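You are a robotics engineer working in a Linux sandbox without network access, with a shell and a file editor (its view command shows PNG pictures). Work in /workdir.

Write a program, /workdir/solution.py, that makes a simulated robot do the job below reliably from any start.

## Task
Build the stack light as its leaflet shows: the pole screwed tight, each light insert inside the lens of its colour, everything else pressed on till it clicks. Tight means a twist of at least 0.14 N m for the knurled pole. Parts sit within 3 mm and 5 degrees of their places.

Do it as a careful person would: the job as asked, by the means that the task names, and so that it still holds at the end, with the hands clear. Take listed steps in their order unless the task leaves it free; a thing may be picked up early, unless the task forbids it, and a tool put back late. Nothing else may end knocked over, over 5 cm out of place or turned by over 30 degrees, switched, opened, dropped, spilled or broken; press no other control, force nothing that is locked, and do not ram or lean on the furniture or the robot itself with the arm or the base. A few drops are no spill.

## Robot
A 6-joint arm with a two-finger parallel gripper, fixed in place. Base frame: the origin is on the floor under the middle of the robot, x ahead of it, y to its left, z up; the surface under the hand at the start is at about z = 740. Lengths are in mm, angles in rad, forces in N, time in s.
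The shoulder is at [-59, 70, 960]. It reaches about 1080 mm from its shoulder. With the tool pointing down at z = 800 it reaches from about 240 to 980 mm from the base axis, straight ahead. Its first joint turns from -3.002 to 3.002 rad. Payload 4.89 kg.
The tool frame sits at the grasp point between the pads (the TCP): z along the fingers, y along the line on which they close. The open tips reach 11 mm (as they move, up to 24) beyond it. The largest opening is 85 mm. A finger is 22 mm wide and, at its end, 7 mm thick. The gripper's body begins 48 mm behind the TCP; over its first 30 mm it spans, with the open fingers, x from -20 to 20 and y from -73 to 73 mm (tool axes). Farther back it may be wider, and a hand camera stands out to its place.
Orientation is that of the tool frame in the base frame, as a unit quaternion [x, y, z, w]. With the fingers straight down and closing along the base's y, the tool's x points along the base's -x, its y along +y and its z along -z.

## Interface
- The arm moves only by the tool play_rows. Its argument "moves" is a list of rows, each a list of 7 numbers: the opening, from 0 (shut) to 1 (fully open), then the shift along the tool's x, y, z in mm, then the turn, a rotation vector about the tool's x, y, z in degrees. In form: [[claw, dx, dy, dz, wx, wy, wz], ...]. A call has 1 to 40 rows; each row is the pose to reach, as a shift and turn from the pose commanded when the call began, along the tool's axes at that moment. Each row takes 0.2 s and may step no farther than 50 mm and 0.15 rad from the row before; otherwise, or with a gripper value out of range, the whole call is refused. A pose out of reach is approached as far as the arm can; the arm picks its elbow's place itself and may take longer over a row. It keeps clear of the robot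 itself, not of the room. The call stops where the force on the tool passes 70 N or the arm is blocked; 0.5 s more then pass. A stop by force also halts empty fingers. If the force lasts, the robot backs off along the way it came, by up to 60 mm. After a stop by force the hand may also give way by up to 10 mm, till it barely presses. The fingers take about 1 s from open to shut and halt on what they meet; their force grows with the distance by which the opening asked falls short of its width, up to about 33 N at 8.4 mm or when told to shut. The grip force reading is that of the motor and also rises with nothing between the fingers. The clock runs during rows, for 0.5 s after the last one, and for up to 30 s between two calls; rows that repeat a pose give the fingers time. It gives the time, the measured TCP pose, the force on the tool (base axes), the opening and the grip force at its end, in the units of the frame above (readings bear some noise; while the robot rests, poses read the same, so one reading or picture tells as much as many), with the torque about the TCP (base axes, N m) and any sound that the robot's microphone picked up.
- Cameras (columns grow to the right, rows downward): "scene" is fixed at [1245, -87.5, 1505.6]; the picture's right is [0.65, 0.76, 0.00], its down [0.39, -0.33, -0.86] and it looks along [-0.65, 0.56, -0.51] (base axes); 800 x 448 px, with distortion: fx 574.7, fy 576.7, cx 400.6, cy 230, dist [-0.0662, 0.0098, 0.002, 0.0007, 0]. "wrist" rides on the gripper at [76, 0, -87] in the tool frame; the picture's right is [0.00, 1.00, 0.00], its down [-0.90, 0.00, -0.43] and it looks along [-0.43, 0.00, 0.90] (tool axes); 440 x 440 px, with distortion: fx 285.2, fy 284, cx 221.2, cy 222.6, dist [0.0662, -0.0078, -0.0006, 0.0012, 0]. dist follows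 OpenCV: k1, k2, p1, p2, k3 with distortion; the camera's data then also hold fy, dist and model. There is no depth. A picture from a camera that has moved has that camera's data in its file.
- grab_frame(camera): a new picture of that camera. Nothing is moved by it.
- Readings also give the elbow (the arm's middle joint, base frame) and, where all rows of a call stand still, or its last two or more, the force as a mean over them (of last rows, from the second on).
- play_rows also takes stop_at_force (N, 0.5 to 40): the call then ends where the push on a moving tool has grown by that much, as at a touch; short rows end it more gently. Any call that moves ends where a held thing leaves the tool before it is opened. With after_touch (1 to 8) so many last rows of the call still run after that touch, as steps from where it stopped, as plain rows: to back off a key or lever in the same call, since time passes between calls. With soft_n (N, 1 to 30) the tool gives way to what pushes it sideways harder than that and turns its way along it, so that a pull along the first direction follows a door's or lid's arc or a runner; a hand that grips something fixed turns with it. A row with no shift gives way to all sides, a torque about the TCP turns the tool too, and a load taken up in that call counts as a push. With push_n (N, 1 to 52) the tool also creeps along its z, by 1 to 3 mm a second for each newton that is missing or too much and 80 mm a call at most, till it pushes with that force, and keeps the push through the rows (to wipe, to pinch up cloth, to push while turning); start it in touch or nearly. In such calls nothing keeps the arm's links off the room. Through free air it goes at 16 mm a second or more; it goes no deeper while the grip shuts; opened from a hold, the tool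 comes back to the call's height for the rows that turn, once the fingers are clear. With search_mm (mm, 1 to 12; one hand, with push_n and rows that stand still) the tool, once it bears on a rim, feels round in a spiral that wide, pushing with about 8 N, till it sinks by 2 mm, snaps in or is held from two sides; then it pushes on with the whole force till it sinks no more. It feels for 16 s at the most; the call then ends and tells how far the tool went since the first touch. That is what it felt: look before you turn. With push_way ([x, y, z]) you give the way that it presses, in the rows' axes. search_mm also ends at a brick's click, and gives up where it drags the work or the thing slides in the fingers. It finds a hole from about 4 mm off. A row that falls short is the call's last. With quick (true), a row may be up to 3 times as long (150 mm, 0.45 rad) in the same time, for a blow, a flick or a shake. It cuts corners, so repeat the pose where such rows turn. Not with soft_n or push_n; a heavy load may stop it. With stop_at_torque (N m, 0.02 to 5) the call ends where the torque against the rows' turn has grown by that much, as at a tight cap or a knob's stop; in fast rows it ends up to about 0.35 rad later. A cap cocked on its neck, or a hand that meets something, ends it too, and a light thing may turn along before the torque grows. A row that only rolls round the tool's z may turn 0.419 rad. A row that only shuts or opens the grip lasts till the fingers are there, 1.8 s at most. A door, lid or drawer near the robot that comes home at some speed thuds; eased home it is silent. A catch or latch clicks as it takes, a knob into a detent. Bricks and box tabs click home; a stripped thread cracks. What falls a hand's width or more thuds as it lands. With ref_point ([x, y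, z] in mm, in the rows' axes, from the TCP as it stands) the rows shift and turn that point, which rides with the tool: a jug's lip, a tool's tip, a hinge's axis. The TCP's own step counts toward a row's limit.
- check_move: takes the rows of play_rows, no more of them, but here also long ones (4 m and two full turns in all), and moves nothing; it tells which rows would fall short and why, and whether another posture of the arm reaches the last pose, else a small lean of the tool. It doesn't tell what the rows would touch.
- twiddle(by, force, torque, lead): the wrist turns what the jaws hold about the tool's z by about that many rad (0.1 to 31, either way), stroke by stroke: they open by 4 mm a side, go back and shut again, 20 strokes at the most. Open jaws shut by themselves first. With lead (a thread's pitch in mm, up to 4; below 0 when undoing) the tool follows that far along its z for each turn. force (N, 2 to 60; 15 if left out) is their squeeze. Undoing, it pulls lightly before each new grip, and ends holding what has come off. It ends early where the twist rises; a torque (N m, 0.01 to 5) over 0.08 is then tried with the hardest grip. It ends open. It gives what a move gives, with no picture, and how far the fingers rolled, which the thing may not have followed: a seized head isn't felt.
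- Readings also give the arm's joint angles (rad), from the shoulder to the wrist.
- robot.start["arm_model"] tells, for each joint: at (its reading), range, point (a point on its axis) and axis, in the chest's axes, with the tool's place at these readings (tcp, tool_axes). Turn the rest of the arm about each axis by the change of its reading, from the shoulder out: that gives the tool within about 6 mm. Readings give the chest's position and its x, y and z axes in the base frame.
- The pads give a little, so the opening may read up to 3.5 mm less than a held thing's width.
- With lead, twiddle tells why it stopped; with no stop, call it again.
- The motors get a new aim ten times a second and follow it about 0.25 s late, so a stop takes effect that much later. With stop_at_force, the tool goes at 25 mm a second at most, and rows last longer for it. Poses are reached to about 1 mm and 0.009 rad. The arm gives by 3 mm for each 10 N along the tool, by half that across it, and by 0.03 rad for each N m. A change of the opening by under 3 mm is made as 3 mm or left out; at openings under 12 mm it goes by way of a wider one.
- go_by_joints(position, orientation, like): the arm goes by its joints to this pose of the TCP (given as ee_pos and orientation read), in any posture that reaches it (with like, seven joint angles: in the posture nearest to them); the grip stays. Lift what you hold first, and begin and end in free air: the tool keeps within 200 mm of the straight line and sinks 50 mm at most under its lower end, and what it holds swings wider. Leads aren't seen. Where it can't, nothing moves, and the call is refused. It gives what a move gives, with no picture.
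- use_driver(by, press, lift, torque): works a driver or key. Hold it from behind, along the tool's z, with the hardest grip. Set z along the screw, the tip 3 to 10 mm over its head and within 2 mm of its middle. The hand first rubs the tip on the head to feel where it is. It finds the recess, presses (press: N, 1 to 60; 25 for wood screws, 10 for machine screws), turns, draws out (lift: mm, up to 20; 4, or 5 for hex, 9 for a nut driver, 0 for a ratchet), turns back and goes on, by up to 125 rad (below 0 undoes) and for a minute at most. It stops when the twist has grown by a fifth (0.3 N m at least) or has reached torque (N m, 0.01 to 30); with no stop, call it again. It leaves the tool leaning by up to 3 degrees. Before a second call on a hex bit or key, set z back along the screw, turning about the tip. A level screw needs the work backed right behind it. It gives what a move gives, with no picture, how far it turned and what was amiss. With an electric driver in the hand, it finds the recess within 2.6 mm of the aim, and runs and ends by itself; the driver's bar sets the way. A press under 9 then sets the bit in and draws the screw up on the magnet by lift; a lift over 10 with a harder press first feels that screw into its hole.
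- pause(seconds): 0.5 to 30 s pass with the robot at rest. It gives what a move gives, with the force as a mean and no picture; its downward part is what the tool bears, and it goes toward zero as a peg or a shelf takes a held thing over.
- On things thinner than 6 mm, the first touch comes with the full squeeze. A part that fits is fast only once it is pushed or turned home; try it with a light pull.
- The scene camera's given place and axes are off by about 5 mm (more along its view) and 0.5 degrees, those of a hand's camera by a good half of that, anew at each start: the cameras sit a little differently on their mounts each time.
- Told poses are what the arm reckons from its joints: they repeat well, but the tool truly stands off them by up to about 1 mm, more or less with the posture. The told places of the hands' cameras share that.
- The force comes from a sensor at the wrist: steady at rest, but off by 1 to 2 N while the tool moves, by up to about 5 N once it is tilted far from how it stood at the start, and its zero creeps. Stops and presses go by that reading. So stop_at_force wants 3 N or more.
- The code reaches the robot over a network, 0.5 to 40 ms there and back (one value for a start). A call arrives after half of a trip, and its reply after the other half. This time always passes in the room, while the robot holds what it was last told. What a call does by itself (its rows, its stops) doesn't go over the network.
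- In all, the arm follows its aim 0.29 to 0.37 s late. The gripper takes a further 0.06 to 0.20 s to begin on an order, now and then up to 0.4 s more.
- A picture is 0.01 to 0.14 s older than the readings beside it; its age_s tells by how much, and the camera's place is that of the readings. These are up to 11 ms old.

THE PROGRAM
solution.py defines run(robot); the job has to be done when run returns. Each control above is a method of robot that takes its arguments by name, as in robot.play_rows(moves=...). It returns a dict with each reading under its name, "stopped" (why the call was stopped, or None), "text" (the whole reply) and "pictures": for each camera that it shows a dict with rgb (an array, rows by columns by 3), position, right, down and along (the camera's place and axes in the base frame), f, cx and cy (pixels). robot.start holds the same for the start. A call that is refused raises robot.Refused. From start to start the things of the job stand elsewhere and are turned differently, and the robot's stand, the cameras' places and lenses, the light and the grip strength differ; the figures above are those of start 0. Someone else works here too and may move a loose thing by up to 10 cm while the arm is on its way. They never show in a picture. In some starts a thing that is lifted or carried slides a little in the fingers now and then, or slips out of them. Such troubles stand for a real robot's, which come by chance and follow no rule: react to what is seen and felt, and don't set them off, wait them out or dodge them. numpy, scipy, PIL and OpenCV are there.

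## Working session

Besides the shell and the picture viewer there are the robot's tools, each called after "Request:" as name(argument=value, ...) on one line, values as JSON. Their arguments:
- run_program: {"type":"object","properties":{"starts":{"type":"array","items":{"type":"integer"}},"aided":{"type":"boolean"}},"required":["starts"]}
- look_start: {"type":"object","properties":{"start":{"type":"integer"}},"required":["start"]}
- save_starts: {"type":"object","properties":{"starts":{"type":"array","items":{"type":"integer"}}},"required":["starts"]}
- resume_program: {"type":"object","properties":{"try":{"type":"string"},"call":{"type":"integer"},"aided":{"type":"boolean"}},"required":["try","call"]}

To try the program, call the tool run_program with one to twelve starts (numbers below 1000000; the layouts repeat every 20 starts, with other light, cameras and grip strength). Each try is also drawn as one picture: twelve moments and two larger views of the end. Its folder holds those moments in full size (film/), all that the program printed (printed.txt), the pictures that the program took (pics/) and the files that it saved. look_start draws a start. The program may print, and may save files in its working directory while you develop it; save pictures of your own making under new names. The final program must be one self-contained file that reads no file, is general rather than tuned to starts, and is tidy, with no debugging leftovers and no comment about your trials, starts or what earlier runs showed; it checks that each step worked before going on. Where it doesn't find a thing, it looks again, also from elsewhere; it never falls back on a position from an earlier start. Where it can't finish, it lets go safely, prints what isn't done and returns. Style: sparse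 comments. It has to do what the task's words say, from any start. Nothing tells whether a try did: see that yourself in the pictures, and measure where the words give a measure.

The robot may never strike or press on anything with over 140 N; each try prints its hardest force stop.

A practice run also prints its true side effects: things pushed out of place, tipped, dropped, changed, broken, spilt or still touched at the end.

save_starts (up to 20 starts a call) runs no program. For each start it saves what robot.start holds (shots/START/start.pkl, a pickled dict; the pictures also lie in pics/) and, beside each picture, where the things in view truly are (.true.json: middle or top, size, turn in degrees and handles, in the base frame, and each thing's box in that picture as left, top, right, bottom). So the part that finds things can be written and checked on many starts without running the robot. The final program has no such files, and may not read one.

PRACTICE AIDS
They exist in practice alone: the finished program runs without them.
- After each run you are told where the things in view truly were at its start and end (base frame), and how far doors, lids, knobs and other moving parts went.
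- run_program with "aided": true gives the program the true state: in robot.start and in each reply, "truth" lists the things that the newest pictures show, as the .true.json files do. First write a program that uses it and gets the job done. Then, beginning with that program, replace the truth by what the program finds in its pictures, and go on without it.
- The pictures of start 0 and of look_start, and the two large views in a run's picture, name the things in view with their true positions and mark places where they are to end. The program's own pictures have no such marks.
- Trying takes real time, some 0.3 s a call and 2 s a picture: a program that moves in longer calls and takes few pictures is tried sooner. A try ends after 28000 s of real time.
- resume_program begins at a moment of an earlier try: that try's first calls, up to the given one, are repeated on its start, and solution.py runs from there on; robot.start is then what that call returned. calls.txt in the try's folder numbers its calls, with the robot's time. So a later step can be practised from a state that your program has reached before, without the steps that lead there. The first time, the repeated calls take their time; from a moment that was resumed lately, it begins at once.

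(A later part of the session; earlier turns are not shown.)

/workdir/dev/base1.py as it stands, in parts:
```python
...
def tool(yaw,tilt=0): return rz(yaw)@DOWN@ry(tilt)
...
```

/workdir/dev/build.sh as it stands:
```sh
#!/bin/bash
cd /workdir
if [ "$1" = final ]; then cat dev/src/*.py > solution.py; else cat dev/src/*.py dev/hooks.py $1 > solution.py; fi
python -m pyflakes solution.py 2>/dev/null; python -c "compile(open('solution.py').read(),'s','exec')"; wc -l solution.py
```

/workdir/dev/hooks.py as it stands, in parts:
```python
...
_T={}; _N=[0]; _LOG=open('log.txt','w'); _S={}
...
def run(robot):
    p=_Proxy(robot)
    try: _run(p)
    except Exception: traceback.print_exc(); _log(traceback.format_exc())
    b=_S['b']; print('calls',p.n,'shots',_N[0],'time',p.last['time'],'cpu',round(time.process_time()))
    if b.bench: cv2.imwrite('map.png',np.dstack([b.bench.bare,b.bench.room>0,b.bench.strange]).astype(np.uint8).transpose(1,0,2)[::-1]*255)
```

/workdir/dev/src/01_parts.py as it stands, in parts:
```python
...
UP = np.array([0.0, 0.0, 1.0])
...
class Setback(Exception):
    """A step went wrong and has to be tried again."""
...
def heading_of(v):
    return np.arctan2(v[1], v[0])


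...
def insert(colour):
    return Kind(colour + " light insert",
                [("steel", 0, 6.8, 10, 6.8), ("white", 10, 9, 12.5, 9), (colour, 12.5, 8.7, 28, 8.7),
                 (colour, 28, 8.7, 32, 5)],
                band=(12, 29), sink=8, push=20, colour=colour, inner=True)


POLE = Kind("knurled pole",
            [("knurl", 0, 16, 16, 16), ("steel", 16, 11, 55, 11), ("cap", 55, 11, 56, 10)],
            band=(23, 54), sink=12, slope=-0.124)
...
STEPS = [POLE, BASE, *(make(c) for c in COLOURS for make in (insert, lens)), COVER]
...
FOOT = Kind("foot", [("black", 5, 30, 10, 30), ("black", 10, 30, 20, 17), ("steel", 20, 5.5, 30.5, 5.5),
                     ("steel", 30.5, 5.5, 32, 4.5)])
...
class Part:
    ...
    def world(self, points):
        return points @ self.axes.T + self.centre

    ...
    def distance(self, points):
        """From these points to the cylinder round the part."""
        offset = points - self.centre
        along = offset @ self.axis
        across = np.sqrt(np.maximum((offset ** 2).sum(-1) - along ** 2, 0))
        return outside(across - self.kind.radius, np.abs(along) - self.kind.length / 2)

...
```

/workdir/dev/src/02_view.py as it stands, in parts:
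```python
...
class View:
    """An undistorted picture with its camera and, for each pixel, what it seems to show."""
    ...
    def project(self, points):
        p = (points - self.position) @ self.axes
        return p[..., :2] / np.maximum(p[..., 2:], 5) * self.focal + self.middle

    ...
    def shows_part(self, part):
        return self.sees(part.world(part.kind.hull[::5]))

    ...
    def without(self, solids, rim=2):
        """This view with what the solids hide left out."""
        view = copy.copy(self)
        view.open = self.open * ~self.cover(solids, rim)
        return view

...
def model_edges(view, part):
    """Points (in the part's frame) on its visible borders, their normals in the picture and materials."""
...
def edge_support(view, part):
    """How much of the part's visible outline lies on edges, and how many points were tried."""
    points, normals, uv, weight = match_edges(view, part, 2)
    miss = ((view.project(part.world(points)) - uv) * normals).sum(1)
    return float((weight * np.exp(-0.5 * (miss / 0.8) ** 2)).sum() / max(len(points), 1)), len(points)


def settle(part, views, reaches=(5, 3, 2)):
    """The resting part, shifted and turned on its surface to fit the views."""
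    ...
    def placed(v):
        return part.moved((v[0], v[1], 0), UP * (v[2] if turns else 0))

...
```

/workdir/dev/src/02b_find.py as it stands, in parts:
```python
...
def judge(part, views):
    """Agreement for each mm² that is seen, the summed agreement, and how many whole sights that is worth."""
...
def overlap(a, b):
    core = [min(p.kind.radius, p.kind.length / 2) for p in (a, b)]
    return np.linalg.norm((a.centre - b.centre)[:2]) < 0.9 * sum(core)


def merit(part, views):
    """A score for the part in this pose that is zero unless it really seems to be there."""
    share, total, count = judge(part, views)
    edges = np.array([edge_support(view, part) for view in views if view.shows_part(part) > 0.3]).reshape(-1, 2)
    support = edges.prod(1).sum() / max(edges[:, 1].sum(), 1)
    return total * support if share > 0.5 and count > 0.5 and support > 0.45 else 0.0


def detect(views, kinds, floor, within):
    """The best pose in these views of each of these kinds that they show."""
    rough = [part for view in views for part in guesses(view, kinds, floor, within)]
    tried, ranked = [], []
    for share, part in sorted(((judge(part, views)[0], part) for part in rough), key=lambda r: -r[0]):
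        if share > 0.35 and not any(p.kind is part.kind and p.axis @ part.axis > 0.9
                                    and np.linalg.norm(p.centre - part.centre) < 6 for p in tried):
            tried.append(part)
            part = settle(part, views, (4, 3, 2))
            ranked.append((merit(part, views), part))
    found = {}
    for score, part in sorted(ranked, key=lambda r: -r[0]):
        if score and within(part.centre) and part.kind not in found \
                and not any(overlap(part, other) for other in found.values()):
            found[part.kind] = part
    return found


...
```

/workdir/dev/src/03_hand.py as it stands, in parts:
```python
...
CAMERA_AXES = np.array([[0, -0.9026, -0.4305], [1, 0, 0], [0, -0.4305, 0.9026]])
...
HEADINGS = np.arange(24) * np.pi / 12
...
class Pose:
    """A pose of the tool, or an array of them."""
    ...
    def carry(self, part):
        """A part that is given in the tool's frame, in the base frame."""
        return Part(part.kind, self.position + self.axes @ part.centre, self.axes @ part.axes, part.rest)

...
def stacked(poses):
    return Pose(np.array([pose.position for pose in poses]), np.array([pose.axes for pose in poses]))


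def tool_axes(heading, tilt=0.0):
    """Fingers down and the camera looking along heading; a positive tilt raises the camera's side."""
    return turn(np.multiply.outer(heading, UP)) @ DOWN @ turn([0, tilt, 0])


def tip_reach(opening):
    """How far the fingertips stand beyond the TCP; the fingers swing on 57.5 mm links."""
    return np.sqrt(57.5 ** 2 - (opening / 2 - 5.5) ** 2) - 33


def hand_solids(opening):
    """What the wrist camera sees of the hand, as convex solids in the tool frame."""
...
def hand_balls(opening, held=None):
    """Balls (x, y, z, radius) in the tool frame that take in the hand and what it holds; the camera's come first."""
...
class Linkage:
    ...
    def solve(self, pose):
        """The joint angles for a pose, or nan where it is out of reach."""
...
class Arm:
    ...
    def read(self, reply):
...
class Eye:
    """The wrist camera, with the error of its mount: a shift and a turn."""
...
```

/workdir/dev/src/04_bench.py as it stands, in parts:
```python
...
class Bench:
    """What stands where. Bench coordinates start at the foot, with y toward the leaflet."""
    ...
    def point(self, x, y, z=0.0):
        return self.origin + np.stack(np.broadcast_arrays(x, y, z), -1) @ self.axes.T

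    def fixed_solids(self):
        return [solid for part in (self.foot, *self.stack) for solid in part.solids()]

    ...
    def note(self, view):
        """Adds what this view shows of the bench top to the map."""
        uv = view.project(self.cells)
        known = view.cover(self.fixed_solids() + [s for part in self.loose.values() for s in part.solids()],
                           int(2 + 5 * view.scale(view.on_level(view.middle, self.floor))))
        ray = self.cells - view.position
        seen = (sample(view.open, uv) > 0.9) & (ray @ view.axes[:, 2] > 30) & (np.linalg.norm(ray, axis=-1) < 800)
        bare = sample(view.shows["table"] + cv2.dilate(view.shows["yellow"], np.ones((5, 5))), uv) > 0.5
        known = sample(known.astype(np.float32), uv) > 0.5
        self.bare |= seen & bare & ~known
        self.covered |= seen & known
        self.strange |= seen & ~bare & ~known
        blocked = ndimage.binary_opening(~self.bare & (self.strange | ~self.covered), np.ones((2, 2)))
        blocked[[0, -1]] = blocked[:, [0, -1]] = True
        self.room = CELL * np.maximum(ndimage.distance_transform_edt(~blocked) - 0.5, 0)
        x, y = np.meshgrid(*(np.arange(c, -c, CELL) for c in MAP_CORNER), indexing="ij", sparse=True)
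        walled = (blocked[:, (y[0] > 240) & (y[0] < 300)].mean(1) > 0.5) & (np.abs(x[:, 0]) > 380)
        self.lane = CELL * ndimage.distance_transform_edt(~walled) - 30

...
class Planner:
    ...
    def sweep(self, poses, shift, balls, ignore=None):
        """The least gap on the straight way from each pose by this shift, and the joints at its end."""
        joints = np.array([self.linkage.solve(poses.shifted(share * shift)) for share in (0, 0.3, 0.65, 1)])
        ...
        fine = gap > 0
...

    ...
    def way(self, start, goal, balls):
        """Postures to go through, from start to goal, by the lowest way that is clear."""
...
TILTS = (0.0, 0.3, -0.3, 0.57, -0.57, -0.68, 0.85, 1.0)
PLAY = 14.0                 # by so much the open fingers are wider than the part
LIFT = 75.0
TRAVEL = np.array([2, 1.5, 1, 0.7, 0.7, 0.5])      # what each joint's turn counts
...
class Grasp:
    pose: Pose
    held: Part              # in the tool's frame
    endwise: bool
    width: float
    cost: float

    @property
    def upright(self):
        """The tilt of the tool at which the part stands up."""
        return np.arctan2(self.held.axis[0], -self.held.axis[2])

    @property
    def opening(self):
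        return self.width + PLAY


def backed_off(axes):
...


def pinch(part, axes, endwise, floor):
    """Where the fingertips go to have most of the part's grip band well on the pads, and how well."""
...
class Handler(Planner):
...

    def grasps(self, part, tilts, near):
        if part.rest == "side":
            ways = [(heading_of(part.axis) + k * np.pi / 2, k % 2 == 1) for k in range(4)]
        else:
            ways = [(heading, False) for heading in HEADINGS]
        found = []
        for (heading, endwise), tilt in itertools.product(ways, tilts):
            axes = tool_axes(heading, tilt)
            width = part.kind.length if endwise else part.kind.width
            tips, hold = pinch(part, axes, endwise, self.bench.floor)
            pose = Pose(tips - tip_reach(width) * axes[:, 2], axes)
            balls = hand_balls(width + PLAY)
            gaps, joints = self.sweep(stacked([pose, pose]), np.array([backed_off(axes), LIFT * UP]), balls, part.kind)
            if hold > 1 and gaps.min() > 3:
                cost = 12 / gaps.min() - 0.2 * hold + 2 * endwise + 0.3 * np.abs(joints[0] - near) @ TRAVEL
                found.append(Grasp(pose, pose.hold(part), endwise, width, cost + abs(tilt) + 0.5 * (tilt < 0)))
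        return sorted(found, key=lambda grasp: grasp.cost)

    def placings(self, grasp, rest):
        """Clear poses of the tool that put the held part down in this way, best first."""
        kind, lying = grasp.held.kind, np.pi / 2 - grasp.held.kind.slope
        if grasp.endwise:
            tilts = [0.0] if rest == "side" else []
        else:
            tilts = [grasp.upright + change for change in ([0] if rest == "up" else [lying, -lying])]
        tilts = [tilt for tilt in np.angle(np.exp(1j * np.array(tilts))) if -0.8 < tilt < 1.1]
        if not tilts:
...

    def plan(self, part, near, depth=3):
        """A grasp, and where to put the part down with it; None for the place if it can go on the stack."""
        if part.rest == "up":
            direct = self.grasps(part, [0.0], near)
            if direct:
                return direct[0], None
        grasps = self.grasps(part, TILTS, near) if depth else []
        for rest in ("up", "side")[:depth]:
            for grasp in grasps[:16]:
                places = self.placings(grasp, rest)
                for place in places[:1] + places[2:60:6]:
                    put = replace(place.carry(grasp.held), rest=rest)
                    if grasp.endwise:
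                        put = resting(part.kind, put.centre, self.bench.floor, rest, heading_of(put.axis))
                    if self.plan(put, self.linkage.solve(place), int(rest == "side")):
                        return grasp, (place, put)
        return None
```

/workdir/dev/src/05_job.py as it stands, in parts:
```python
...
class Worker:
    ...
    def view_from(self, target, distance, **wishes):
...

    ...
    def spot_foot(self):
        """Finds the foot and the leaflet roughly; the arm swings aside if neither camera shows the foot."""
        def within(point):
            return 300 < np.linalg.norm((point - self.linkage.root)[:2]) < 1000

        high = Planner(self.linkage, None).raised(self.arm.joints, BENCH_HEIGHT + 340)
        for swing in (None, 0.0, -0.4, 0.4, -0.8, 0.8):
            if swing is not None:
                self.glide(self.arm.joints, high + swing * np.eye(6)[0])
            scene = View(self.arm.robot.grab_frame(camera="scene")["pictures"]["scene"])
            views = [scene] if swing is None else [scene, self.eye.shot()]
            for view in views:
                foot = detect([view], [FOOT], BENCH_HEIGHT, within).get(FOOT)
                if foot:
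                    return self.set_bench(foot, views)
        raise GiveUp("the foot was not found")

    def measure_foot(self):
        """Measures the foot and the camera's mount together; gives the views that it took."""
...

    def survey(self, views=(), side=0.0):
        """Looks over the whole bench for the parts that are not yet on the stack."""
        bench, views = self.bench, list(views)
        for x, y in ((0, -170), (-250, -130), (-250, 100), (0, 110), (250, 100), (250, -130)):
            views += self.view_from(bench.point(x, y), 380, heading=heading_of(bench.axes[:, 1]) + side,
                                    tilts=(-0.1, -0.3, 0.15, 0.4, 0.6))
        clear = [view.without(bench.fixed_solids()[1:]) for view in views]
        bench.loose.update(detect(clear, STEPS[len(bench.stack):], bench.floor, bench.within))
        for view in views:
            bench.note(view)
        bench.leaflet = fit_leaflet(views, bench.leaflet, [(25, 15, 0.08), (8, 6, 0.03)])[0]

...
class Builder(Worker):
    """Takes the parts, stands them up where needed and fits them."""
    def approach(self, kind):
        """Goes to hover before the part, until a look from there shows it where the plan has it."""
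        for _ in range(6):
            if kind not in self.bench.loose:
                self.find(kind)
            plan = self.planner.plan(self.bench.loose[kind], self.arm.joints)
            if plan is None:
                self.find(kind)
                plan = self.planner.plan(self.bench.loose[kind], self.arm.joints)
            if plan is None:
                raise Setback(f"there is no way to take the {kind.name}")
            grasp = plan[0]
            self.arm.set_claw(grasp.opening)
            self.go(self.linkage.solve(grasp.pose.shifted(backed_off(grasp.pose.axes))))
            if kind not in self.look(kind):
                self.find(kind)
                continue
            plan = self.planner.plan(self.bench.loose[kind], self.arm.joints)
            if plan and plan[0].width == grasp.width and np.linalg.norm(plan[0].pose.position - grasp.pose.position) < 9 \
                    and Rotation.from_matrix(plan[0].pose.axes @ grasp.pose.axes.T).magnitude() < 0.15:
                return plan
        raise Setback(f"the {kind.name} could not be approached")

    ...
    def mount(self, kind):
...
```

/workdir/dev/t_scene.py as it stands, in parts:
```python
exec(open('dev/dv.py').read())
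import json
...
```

```bash
cd /workdir; cat > dev/dv.py <<'E'
import glob,pickle,time,sys
for f in sorted(glob.glob('/workdir/dev/src/*.py')): exec(compile(open(f).read(),f,'exec'))
np.set_printoptions(suppress=True, precision=2, linewidth=200)
K={k.name:k for k in STEPS}; K['foot']=FOOT
def load(run,n,mount=None):
    d=glob.glob(f'/workdir/runs/{run:03d}_*')[0] if isinstance(run,int) else run
    s=pickle.load(open(f'{d}/shot{n:03d}.pkl','rb')); v=View(s['pic'])
    if s['cam']=='wrist':
        v.tool=Pose(s['p'],v.axes@CAMERA_AXES.T); m=s['mount'] if mount is None else mount
        v=Eye.placed(v,m).without([v.tool.world(q) for q in hand_solids(s['opening'])],3)
    v.s=s; v.loose={K[k]:Part(K[k],*x) for k,x in s['loose'].items()}
    v.held=Part(K[s['held'][0]],*s['held'][1:]) if s['held'] else None
    v.foot=Part(FOOT,*s['foot']) if s['foot'] else None
    return v
def picture(v,gamma=.7): return (255*(v.rgb[...,::-1]/255)**gamma*(.6+.4*v.open[...,None])).astype(np.uint8)
def overlay(v,parts,zoom=4,pad=12,size=None,gamma=.7,im=None):
    uv=np.vstack([v.project(p.world(p.kind.hull)) for p in parts]); c=(uv.min(0)+uv.max(0))/2; h=int(np.ptp(uv,axis=0).max()/2+pad)
    if size: zoom=size/(2*h)
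    M=np.array([[zoom,0,zoom*(h-c[0])],[0,zoom,zoom*(h-c[1])]]); n=size or int(2*h*zoom)
    im=cv2.warpAffine(picture(v,gamma) if im is None else im,M,(n,n),flags=cv2.INTER_CUBIC)
    for p in parts:
        P=model_edges(v,p)[0]
        for q in v.project(p.world(P))@M[:,:2].T+M[:,2]: cv2.circle(im,(int(q[0]*8),int(q[1]*8)),8,(255,0,255),-1,cv2.LINE_AA,3)
    return im
def classes(v): return (np.dstack([v.shows['table'],v.shows['metal'],v.shows['black']])*255).astype(np.uint8)
def grid(ims,cols,path='/workdir/view/a.png'):
    h=max(i.shape[0] for i in ims); w=max(i.shape[1] for i in ims)
    W=np.zeros(((len(ims)+cols-1)//cols*h,cols*w,3),np.uint8)
    for k,im in enumerate(ims): W[(k//cols)*h:(k//cols)*h+im.shape[0],(k%cols)*w:(k%cols)*w+im.shape[1]]=im
    cv2.imwrite(path,W)
E
cat > dev/t1.py <<'E'
exec(open('dev/dv.py').read())
P=load(6,23).loose[POLE]; m=load(6,23).s['mount']; ims=[];c=[]
for n in (12,13,20,21,22):
    v=load(6,n,m); p=settle(P,[v]); print(n,v.shows_part(p),np.array(judge(p,[v])),edge_support(v,p),merit(p,[v]))
    ims.append(overlay(v,[p],size=330)); c.append(overlay(v,[p],size=330,im=classes(v)))
grid(ims+c+[cv2.resize(cv2.imread('runs/006_start0/map.png'),(330,260))],5)
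E
python dev/t1.py; grep -m1 "= survey" runs/006_start0/log.txt
```

```text
12 1.0 [   0.77 1310.18    1.  ] (0.5445589083003426, 80) 713.469592633908
13 1.0 [   0.78 1324.61    1.  ] (0.6477967051176245, 59) 858.0795511601019
20 1.0 [   0.84 1272.33    1.  ] (0.33870881485464205, 147) 0.0
21 1.0 [   0.75 1196.5     1.  ] (0.49395228048657874, 78) 591.013098121022
22 1.0 [   0.98 1481.73    1.  ] (0.5331219578780121, 147) 789.9441304774257
  = survey  <green lens up [394.4 740.5 766.4] h0 err [0.4 0.5 0.4] tilt 0> <red lens up [470.  773.9 766.4] h0 err [-0.   0.9  0.4] tilt 0> <top cover up [411.8 482.3 748.9] h0 err [ 0.8 -0.7  0.9] tilt 0> <terminal base up [266.4 655.1 761.4] h0 err [ 0.4 -0.9  0.4] tilt 0> <red light insert side [493.4 645.3 749.4] h-132 err [ 0.4 -0.7  0.4] tilt 90> <green light insert side [339.8 555.7 749.4] h173 err [-0.2 -0.3  0.4] tilt 90> <orange lens up [140.4 552.5 766.4] h0 err [ 0.4 -0.5  0.4] tilt 0> <orange light insert side [595.8 667.5 749.4] h94 err [0.8 0.5 0.4] tilt 90> leaflet [416.3 840.8   0.  740. ] [39.2s]
```

View /workdir/view/a.png

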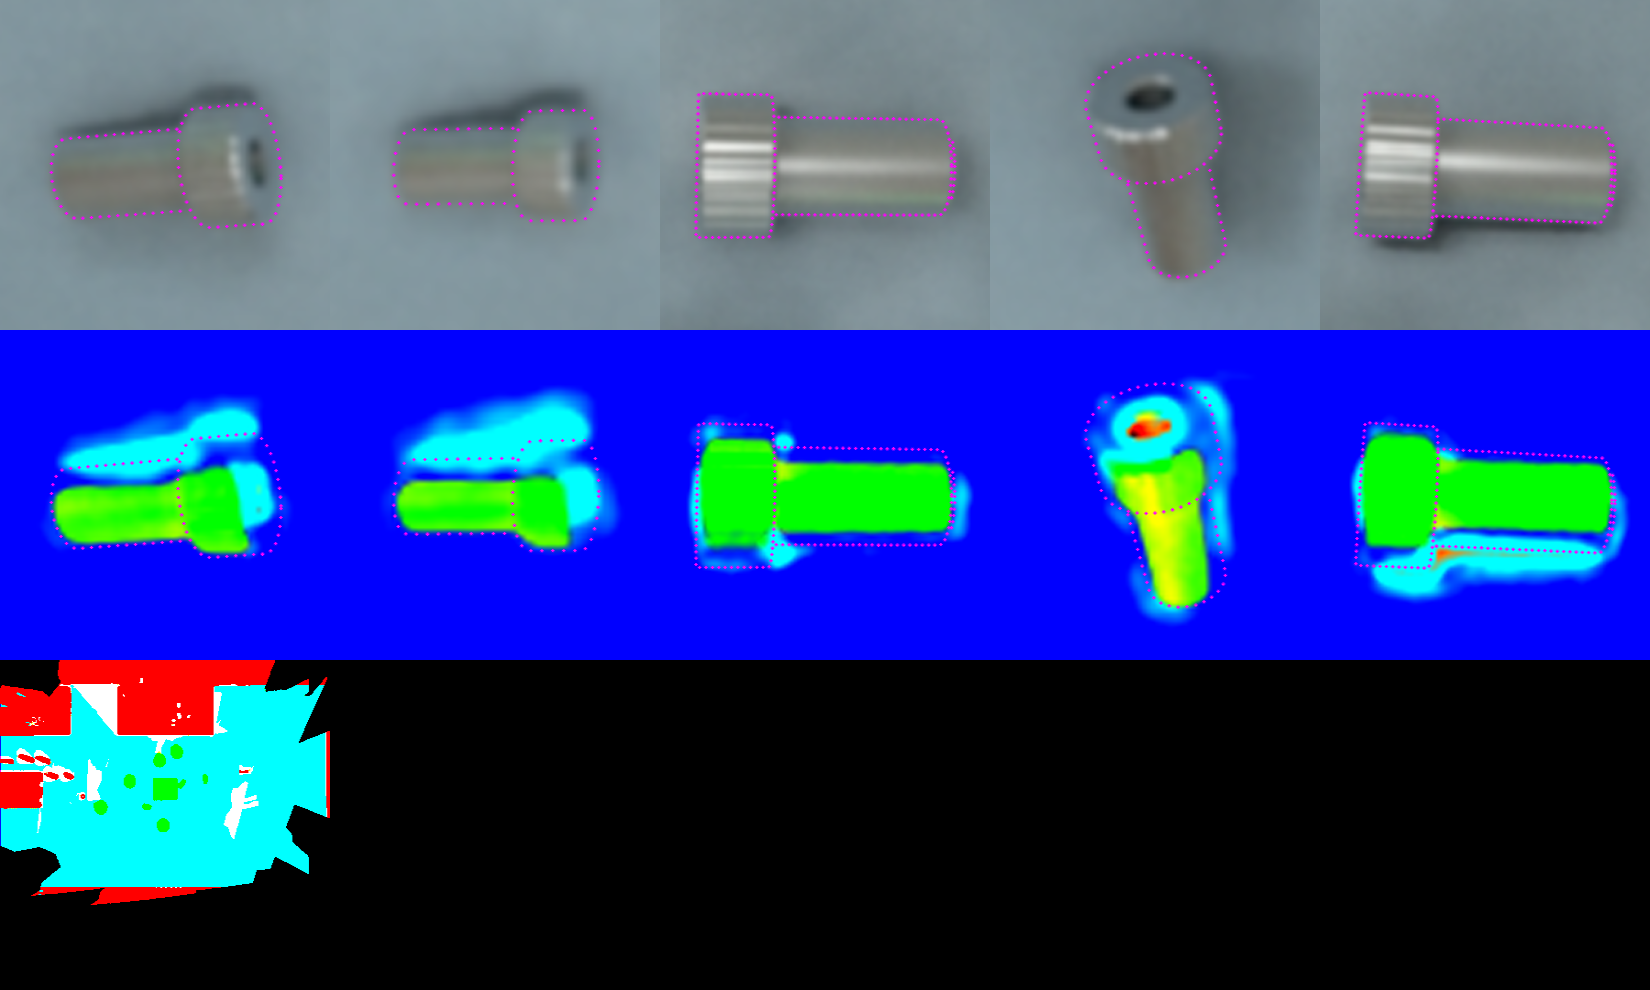

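```bash
cd /workdir; cat > dev/ed.py <<'E'
import glob
def sub(old,new,count=1):
    hits=[f for f in sorted(glob.glob('/workdir/dev/src/*.py'))+['/workdir/dev/hooks.py'] if old in open(f).read()]
    assert len(hits)==1,(len(hits),old[:80])
    s=open(hits[0]).read(); assert count==0 or s.count(old)==count,(s.count(old),old[:80])
    open(hits[0],'w').write(s.replace(old,new))
def span(start,end,new):
    hits=[f for f in sorted(glob.glob('/workdir/dev/src/*.py')) if start in open(f).read()]
    assert len(hits)==1,(len(hits),start)
    s=open(hits[0]).read(); a=s.index(start); b=s.index(end,a+1) if end else len(s)
    open(hits[0],'w').write(s[:a]+new+s[b:])
E
python - <<'E'
import sys; sys.path.insert(0,'dev')
from ed import *
sub('''    return total * support if share > 0.5 and count > 0.5 and support > 0.45 else 0.0''','''    least = 0.2 if part.kind is POLE else 0.45      # the pole mirrors the bench
    return total * (support + 0.6 - least) if share > 0.5 and count > 0.5 and support > least else 0.0''')
sub('''        self.strange |= seen & ~bare & ~known
''','''        self.strange |= seen & ~bare & ~known
        for part in self.loose.values():
            self.strange &= part.distance(self.cells + UP * (part.centre[2] - self.floor)) > 8
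''')
sub('''    endwise: bool
    width: float''','''    way: tuple              # the hand's turn against the part, and its tilt
    endwise: bool
    width: float''')
span('    def grasps(self','    def placings(','''    def grasps(self, part, ways, near):
        """The clear grasps among these, best first."""
        found, lying = [], part.rest == "side"
        for swing, tilt in ways:
            axes = tool_axes(swing + lying * heading_of(part.axis), tilt)
            endwise = lying and abs(np.sin(swing)) > 0.5
            width = part.kind.length if endwise else part.kind.width
            tips, hold = pinch(part, axes, endwise, self.bench.floor)
            pose = Pose(tips - tip_reach(width) * axes[:, 2], axes)
            gaps, joints = self.sweep(stacked([pose, pose]), np.array([backed_off(axes), LIFT * UP]),
                                      hand_balls(width + PLAY), part.kind)
            if hold > 1 and gaps.min() > (3 if len(ways) > 1 else 1.5):
                cost = 12 / gaps.min() - 0.2 * hold + 2 * endwise + 0.3 * np.abs(joints[0] - near) @ TRAVEL
                found.append(Grasp(pose, pose.hold(part), (swing, tilt), endwise, width,
                                   cost + abs(tilt) + 0.8 * (tilt < 0)))
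        return sorted(found, key=lambda grasp: grasp.cost)

''')
span('    def plan(self','        for rest in ("up", "side")[:depth]','''    def plan(self, part, near, ways=None, depth=2):
        """A grasp, and where to put the part down with it; None for the place if it can go on the stack."""
        ways = ways or list(itertools.product(HEADINGS[::6] if part.rest == "side" else HEADINGS, TILTS))
        direct = self.grasps(part, [way for way in ways if way[1] == 0], near) if part.rest == "up" else []
        if direct:
            return direct[0], None
        grasps = self.grasps(part, ways, near) if depth else []
''')
sub('self.plan(put, self.linkage.solve(place), int(rest == "side"))','self.plan(put, self.linkage.solve(place), depth=int(rest == "side"))')
span('            plan = self.planner.plan(self.bench.loose[kind], self.arm.joints)\n            if plan and','        raise Setback(f"the {kind.name} could not be approached")','''            part, expected = self.bench.loose[kind], grasp.pose.carry(grasp.held)
            if part.axis @ expected.axis > 0.97 and np.linalg.norm(part.centre - expected.centre) < 10:
                plan = self.planner.plan(part, self.arm.joints, [grasp.way])
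                if plan:
                    return plan
''')
E
dev/build.sh; cat > dev/t1.py <<'E'
exec(open('dev/dv.py').read())
import cProfile,pstats
m=load(6,23).s['mount']; V=[load(6,n,m) for n in range(2,14)]; B=Bench(load(6,13).foot,load(6,13).s['leaflet'])
V=[v.without(B.fixed_solids()[1:]) for v in V]
cProfile.run('r=detect(V,STEPS,740,B.within)','/tmp/p'); print({k.name:p.centre for k,p in r.items()})
pstats.Stats('/tmp/p').sort_stats('cumtime').print_stats(22)
E
python dev/t1.py | cut -c1-150
```

```text
1453 solution.py
{'green lens': array([394.44, 740.65, 766.  ]), 'red lens': array([470.03, 774.15, 766.  ]), 'top cover': array([411.83, 482.06, 748.5 ]), 'terminal b
Thu Dec 24 21:05:36 2026    /tmp/p

         11741131 function calls (11728487 primitive calls) in 57.507 seconds

   Ordered by: cumulative time
   List reduced from 309 to 22 due to restriction <22>

   ncalls  tottime  percall  cumtime  percall filename:lineno(function)
        1    0.000    0.000   57.507   57.507 {built-in method builtins.exec}
        1    0.001    0.001   57.506   57.506 <string>:1(<module>)
        1    0.007    0.007   57.506   57.506 /workdir/dev/src/02b_find.py:112(detect)
      249    0.009    0.000   25.185    0.101 /workdir/dev/src/02_view.py:224(settle)
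      249    0.074    0.000   25.019    0.100 /workdir/dev/src/02_view.py:201(fit_edges)
    14051    2.260    0.000   23.723    0.002 /workdir/dev/src/02b_find.py:21(agreement)
       12    0.361    0.030   22.099    1.842 /workdir/dev/src/02b_find.py:70(guesses)
     7810    1.869    0.000   16.562    0.002 /workdir/dev/src/02_view.py:162(match_edges)
    13788   12.063    0.001   12.063    0.001 {matchTemplate}
     7810    2.865    0.000    9.729    0.001 /workdir/dev/src/02_view.py:135(model_edges)
    20925    0.618    0.000    7.469    0.000 /workdir/dev/src/02_view.py:208(errors)
      249    0.014    0.000    5.845    0.023 /workdir/dev/src/02b_find.py:103(merit)
```

```bash
cd /workdir; python - <<'E'
import sys; sys.path.insert(0,'dev')
from ed import *
span('    tried, ranked = [], []','    found = {}\n    for score','''    tried, ranked = [], []
    for (share, total, _), part in sorted(((judge(part, views), part) for part in rough), key=lambda r: -r[0][1]):
        beaten = any(score > 1.2 * total and overlap(part, other) for score, other in ranked)
        if share > 0.35 and not beaten and not any(p.kind is part.kind and p.axis @ part.axis > 0.9
                                                   and np.linalg.norm(p.centre - part.centre) < 6 for p in tried):
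            tried.append(part)
            part = settle(part, views, (4, 3, 2))
            ranked.append((merit(part, views), part))
''')
sub('''        bench, views = self.bench, list(views)
''','''        bench, views = self.bench, []
''')
sub('def survey(self, views=(), side=0.0):','def survey(self, earlier=(), side=0.0):')
sub('''        for view in views:
            bench.note(view)''','''        for view in (*earlier, *views):
            bench.note(view)''')
E
dev/build.sh
```

```text
1454 solution.py
```

Request:
run_program(starts=[0], aided=true)

```text
start 0: the program ran to its end; ended at 274 s after 139 calls; force stops 0; side effects: none; picture: runs/007_start0/film.png
truly, at the start (base frame, mm): knurled pole middle [760.0, 685.0, 754.0], turned 10.0 degrees; black terminal base middle [266.0, 656.0, 761.0], turned 46.0 degrees; green light insert middle [340.0, 556.0, 749.0], turned -8.0 degrees; green lens middle [394.0, 740.0, 766.0], turned -91.0 degrees; orange light insert middle [595.0, 667.0, 749.0], turned -85.0 degrees; orange lens middle [140.0, 553.0, 766.0], turned 113.0 degrees; red light insert middle [493.0, 646.0, 749.0], turned 48.0 degrees; red lens middle [470.0, 773.0, 766.0], turned 62.0 degrees; black top cover middle [411.0, 483.0, 748.0], turned 98.0 degrees; black thumb nut middle [62.0, 595.0, 747.0], turned -90.0 degrees; brass cup holder middle [0.0, 565.0, 763.0], turned -90.0 degrees; brass cup holder middle [0.0, 620.0, 763.0], turned -90.0 degrees; red suction cup middle [10.0, 675.0, 755.0], turned -90.0 degrees; brass cup holder middle [-60.0, 565.0, 763.0], turned -90.0 degrees; brass cup holder middle [-60.0, 620.0, 763.0], turned -90.0 degrees; red suction cup middle [-55.0, 675.0, 755.0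], turned -90.0 degrees
truly, at the end (base frame, mm): knurled pole middle [760.0, 685.0, 754.0], turned 10.0 degrees; black terminal base middle [266.0, 656.0, 761.0], turned 46.0 degrees; green light insert middle [340.0, 556.0, 749.0], turned -8.0 degrees; green lens middle [394.0, 740.0, 766.0], turned -91.0 degrees; orange light insert middle [595.0, 667.0, 749.0], turned -85.0 degrees; orange lens middle [140.0, 553.0, 766.0], turned 113.0 degrees; red light insert middle [493.0, 646.0, 749.0], turned 48.0 degrees; red lens middle [470.0, 773.0, 766.0], turned 62.0 degrees; black top cover middle [411.0, 483.0, 748.0], turned 98.0 degrees; stack light leaflet middle [420.0, 934.0, 873.0], turned 0.0 degrees; black thumb nut middle [62.0, 595.0, 747.0], turned -90.0 degrees; red suction cup middle [10.0, 675.0, 755.0], turned -90.0 degrees; brass cup holder middle [0.0, 620.0, 763.0], turned -90.0 degrees; brass cup holder middle [0.0, 565.0, 763.0], turned -90.0 degrees
the fingers did not get the knurled pole
the fingers did not get the knurled pole
the fingers did not get the knurled pole
the fingers did not get the knurled pole
the fingers did not get the knurled pole
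the fingers did not get the knurled pole
the fingers did not get the knurled pole
the fingers did not get the knurled pole
the fingers did not get the knurled pole
the fingers did not get the knurled pole
Not done: the knurled pole could not be fitted
calls 139 shots 27 time 273.5 cpu 70
```

```bash
cd /workdir; sed -n '/^fit knurled/,$p' runs/007_start0/log.txt | head -60 | cut -c1-330
```

```text
fit knurled pole
approach knurled pole
   #38 rows1  t 70.7 p [ 670.4  422.5 1008. ] F [ 0.  -0.1  0.3] M [-0.02, 0.02, 0.02] w 70.4 0.1  
   #39 rows15  t 74.4 p [379.7 615.1 841.8] F [ 0.2 -0.5 -0.4] M [0.09, 0.04, 0.03] w 70.4 0.1  
look knurled pole
   #41 shot 14
  = look <knurled pole side [387.7 615.9 754.9] h-94 err [-372.3  -69.1    0.9] tilt 97> <terminal base up [266.2 655.2 761.5] h0 err [ 0.2 -0.8  0.5] tilt 0> <red light insert side [493.5 645.4 749.5] h-133 err [ 0.5 -0.6  0.5] tilt 90> <green light insert side [339.8 555.5 749.5] h174 err [-0.2 -0.5  0.5] tilt 90> <green lens 
find knurled pole
   #42 rows6  t 79.0 p [416.9 616.1 981.4] F [-0.2 -0.7  0. ] M [0.14, -0.03, 0.03] w 70.4 0.0  
look knurled pole
   #44 shot 15
  = look <green lens up [394.4 740.3 766.5] h0 err [0.4 0.3 0.5] tilt 0> <red lens up [469.6 773.7 766.5] h0 err [-0.4  0.7  0.5] tilt 0> <orange lens up [139.1 551.6 766.5] h0 err [-0.9 -1.4  0.5] tilt 0> <knurled pole side [386.6 633.9 754.9] h93 err [-373.4  -51.1    0.9] tilt 97> <terminal base up [266.3 655.3 761.5] h0 err 
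  = find   [0.7s]
   #45 rows1  t 82.6 p [416.9 616.2 981.2] F [-0.2 -0.6 -0.5] M [0.09, -0.04, 0.03] w 70.4 0.1  
   #46 rows6  t 84.5 p [386.6 634.2 842.8] F [ 0.5 -0.8  0.1] M [0.12, 0.05, 0.01] w 70.4 0.2  
look knurled pole
   #48 shot 16
  = look <green lens up [394.5 740.4 766.5] h0 err [0.5 0.4 0.5] tilt 0> <knurled pole side [388.1 633.6 754.9] h94 err [-371.9  -51.4    0.9] tilt 97> <terminal base up [266.4 655.1 761.5] h0 err [ 0.4 -0.9  0.5] tilt 0> <red light insert side [493.4 645.5 749.5] h-131 err [ 0.4 -0.5  0.5] tilt 90>  [1.5s]
  = approach (G(P[388.1 633.6 767.8] h-176 t0.00 w56 c5.7), (P[541.  505.  767.8] h15 t0.00, <knurled pole side [541.  505.  754.9] h-75 err [-219.  -180.     0.9] tilt 97>))  [7.6s]
pick G(P[388.1 633.6 767.8] h-176 t0.00 w56 c5.7)
   #49 rows2  t 89.2 p [389.  633.9 824.2] F [ 0.4 -0.9 -0.1] M [0.13, 0.06, 0.03] w 70.4 0.0  
   #50 rows14 {'stop_at_force': 5} t 92.6 p [388.2 633.2 767.6] F [ 0.2 -0.4 -0.2] M [0.07, -0.01, 0.03] w 70.4 0.0  
      miss [ 0.1 -0.4 -0.2] [ 0.1 -0.1  0.3]
   #51 rows1  t 94.9 p [380.1 629.8 770.2] F [-13.3 -18.9   9.2] M [-0.23, 0.5, -0.26] w 0.0 26.6  
   #52 rows1  t 97.6 p [379.9 630.1 770.3] F [ 0.4 -1.  -0.2] M [0.14, 0.07, 0.02] w 69.9 0.1  
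   #53 rows8  t 99.8 p [388.2 633.5 842.9] F [ 0.4 -0.1 -1.1] M [0.03, 0.06, 0.01] w 69.9 0.0  
   pick raised Setback('the fingers did not get the knurled pole')
approach knurled pole
find knurled pole
   #54 rows6  t 101.8 p [417.6 633.4 982. ] F [ 0.3  0.3 -0.6] M [-0.05, 0.05, 0.01] w 69.9 0.2  
look knurled pole
   #56 shot 17
  = look <green lens up [394.2 740.2 766.5] h0 err [0.2 0.2 0.5] tilt 0> <red lens up [469.6 773.7 766.5] h0 err [-0.4  0.7  0.5] tilt 0> <orange lens up [138.8 551.3 766.5] h0 err [-1.2 -1.7  0.5] tilt 0> <knurled pole side [386.3 615.5 754.9] h-93 err [-373.7  -69.5    0.9] tilt 97> <terminal base up [266.2 655.2 761.5] h0 err
  = find   [0.6s]
   #57 rows1  t 104.7 p [417.4 633.6 981.8] F [ 0.3  0.2 -0.7] M [-0.04, 0.03, 0.01] w 69.9 0.2  
   #58 rows6  t 106.6 p [385.8 615.9 842.8] F [ 0.1 -0.3 -0.4] M [0.07, 0.02, 0.02] w 69.9 0.1  
look knurled pole
   #60 shot 18
  = look <green lens up [394.1 740.8 766.5] h0 err [0.1 0.8 0.5] tilt 0> <knurled pole side [387.8 615.6 754.9] h-94 err [-372.2  -69.4    0.9] tilt 97> <terminal base up [265.9 655.2 761.5] h0 err [-0.1 -0.8  0.5] tilt 0> <red light insert side [493.2 645.5 749.5] h-132 err [ 0.2 -0.5  0.5] tilt 90> <top cover up [412.  482.3 7
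  = approach (G(P[387.8 615.6 767.8] h-184 t0.00 w56 c5.4), (P[541.  505.  767.8] h-195 t0.00, <knurled pole side [541.  505.  754.9] h-105 err [-219.  -180.     0.9] tilt 97>))  [3.0s]
pick G(P[387.8 615.6 767.8] h-184 t0.00 w56 c5.4)
   #61 rows2  t 110.4 p [387.7 616.2 823.9] F [ 0.4 -0.5  0. ] M [0.07, 0.05, 0.03] w 69.9 0.1  
   #62 rows14 {'stop_at_force': 5} t 113.8 p [388.7 616.1 767.9] F [-0.1 -0.6  0.5] M [0.08, 0.0, 0.03] w 69.9 0.0  
      miss [0.9 0.5 0.1] [ 0.2 -0.1 -0.1]
   #63 rows1  t 115.9 p [385.1 621.7 778.8] F [-6.4 10.  11.6] M [0.35, 0.08, 0.13] w 0.0 26.7  
   #64 rows1  t 118.2 p [386.  621.7 778.2] F [-0.5 -0.8  0.4] M [0.05, -0.03, 0.01] w 69.9 0.0  
   #65 rows8  t 120.4 p [387.6 615.7 843. ] F [ 0.3 -0.5 -1.1] M [0.08, 0.02, 0.01] w 69.9 0.0  
   pick raised Setback('the fingers did not get the knurled pole')
approach knurled pole
find knurled pole
   #66 rows6  t 122.5 p [416.8 616.3 981.3] F [-0.1 -0.3 -0.6] M [0.06, -0.01, 0.03] w 69.9 0.1  
look knurled pole
   #68 shot 19
  = look <green lens up [394.3 740.4 766.5] h0 err [0.3 0.4 0.5] tilt 0> <red lens up [469.7 773.8 766.5] h0 err [-0.3  0.8  0.5] tilt 0> <orange lens up [138.8 551.4 766.5] h0 err [-1.2 -1.6  0.5] tilt 0> <knurled pole side [385.9 614.8 754.9] h92 err [-374.1  -70.2    0.9] tilt 97> <terminal base up [266.1 655.2 761.5] h0 err 
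  = find   [0.8s]
   #69 rows1  t 127.2 p [416.8 616.3 981.1] F [ 0.1 -0.7 -0.4] M [0.1, -0.05, 0.03] w 69.9 0.0  
   #70 rows6  t 129.1 p [385.8 614.6 843.3] F [ 0.4 -0.3 -0.4] M [0.04, 0.05, 0.04] w 69.9 0.0  
look knurled pole
   #72 shot 20
  = look <knurled pole side [388.  615.5 754.9] h94 err [-372.   -69.5    0.9] tilt 97> <terminal base up [266.2 655.4 761.5] h0 err [ 0.2 -0.6  0.5] tilt 0> <top cover up [412.4 482.3 749. ] h0 err [ 1.4 -0.7  1. ] tilt 0> <red light insert side [493.6 645.6 749.5] h-132 err [ 0.6 -0.4  0.5] tilt 90> <green lens up [394.5 740.8
```

```bash
cd /workdir; cat > dev/x_collect.py <<'E'

def _run(robot):
    b=Builder(robot); b.spot_foot(); b.measure_foot(); bench=b.bench; V=[]
    for x, y in ((0, -170), (-250, -130), (-250, 100), (0, 110), (250, 100), (250, -130)):
        V+=b.view_from(bench.point(x, y), 380, heading=heading_of(bench.axes[:, 1]), tilts=(-0.1, -0.3, 0.15, 0.4, 0.6))
    print(bench.foot.centre,b.eye.mount[:3],np.degrees(b.eye.mount[3:]).round(2).tolist(),len(V))
    for v in V: bench.note(v)
    rng=np.random.default_rng(int(abs(b.arm.pose.position[0]*100)))
    for n in ('knurled pole','knurled pole',rng.choice(['red light insert','green light insert','orange light insert']),rng.choice(['black top cover','black terminal base'])):
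        if n in _T: b.view_from(np.array(_T[n]['centre'],float),230,heading=rng.uniform(-3,3))
    pickle.dump(_T,open('truth.pkl','wb'))
E
dev/build.sh dev/x_collect.py
```

```text
1465 solution.py
```

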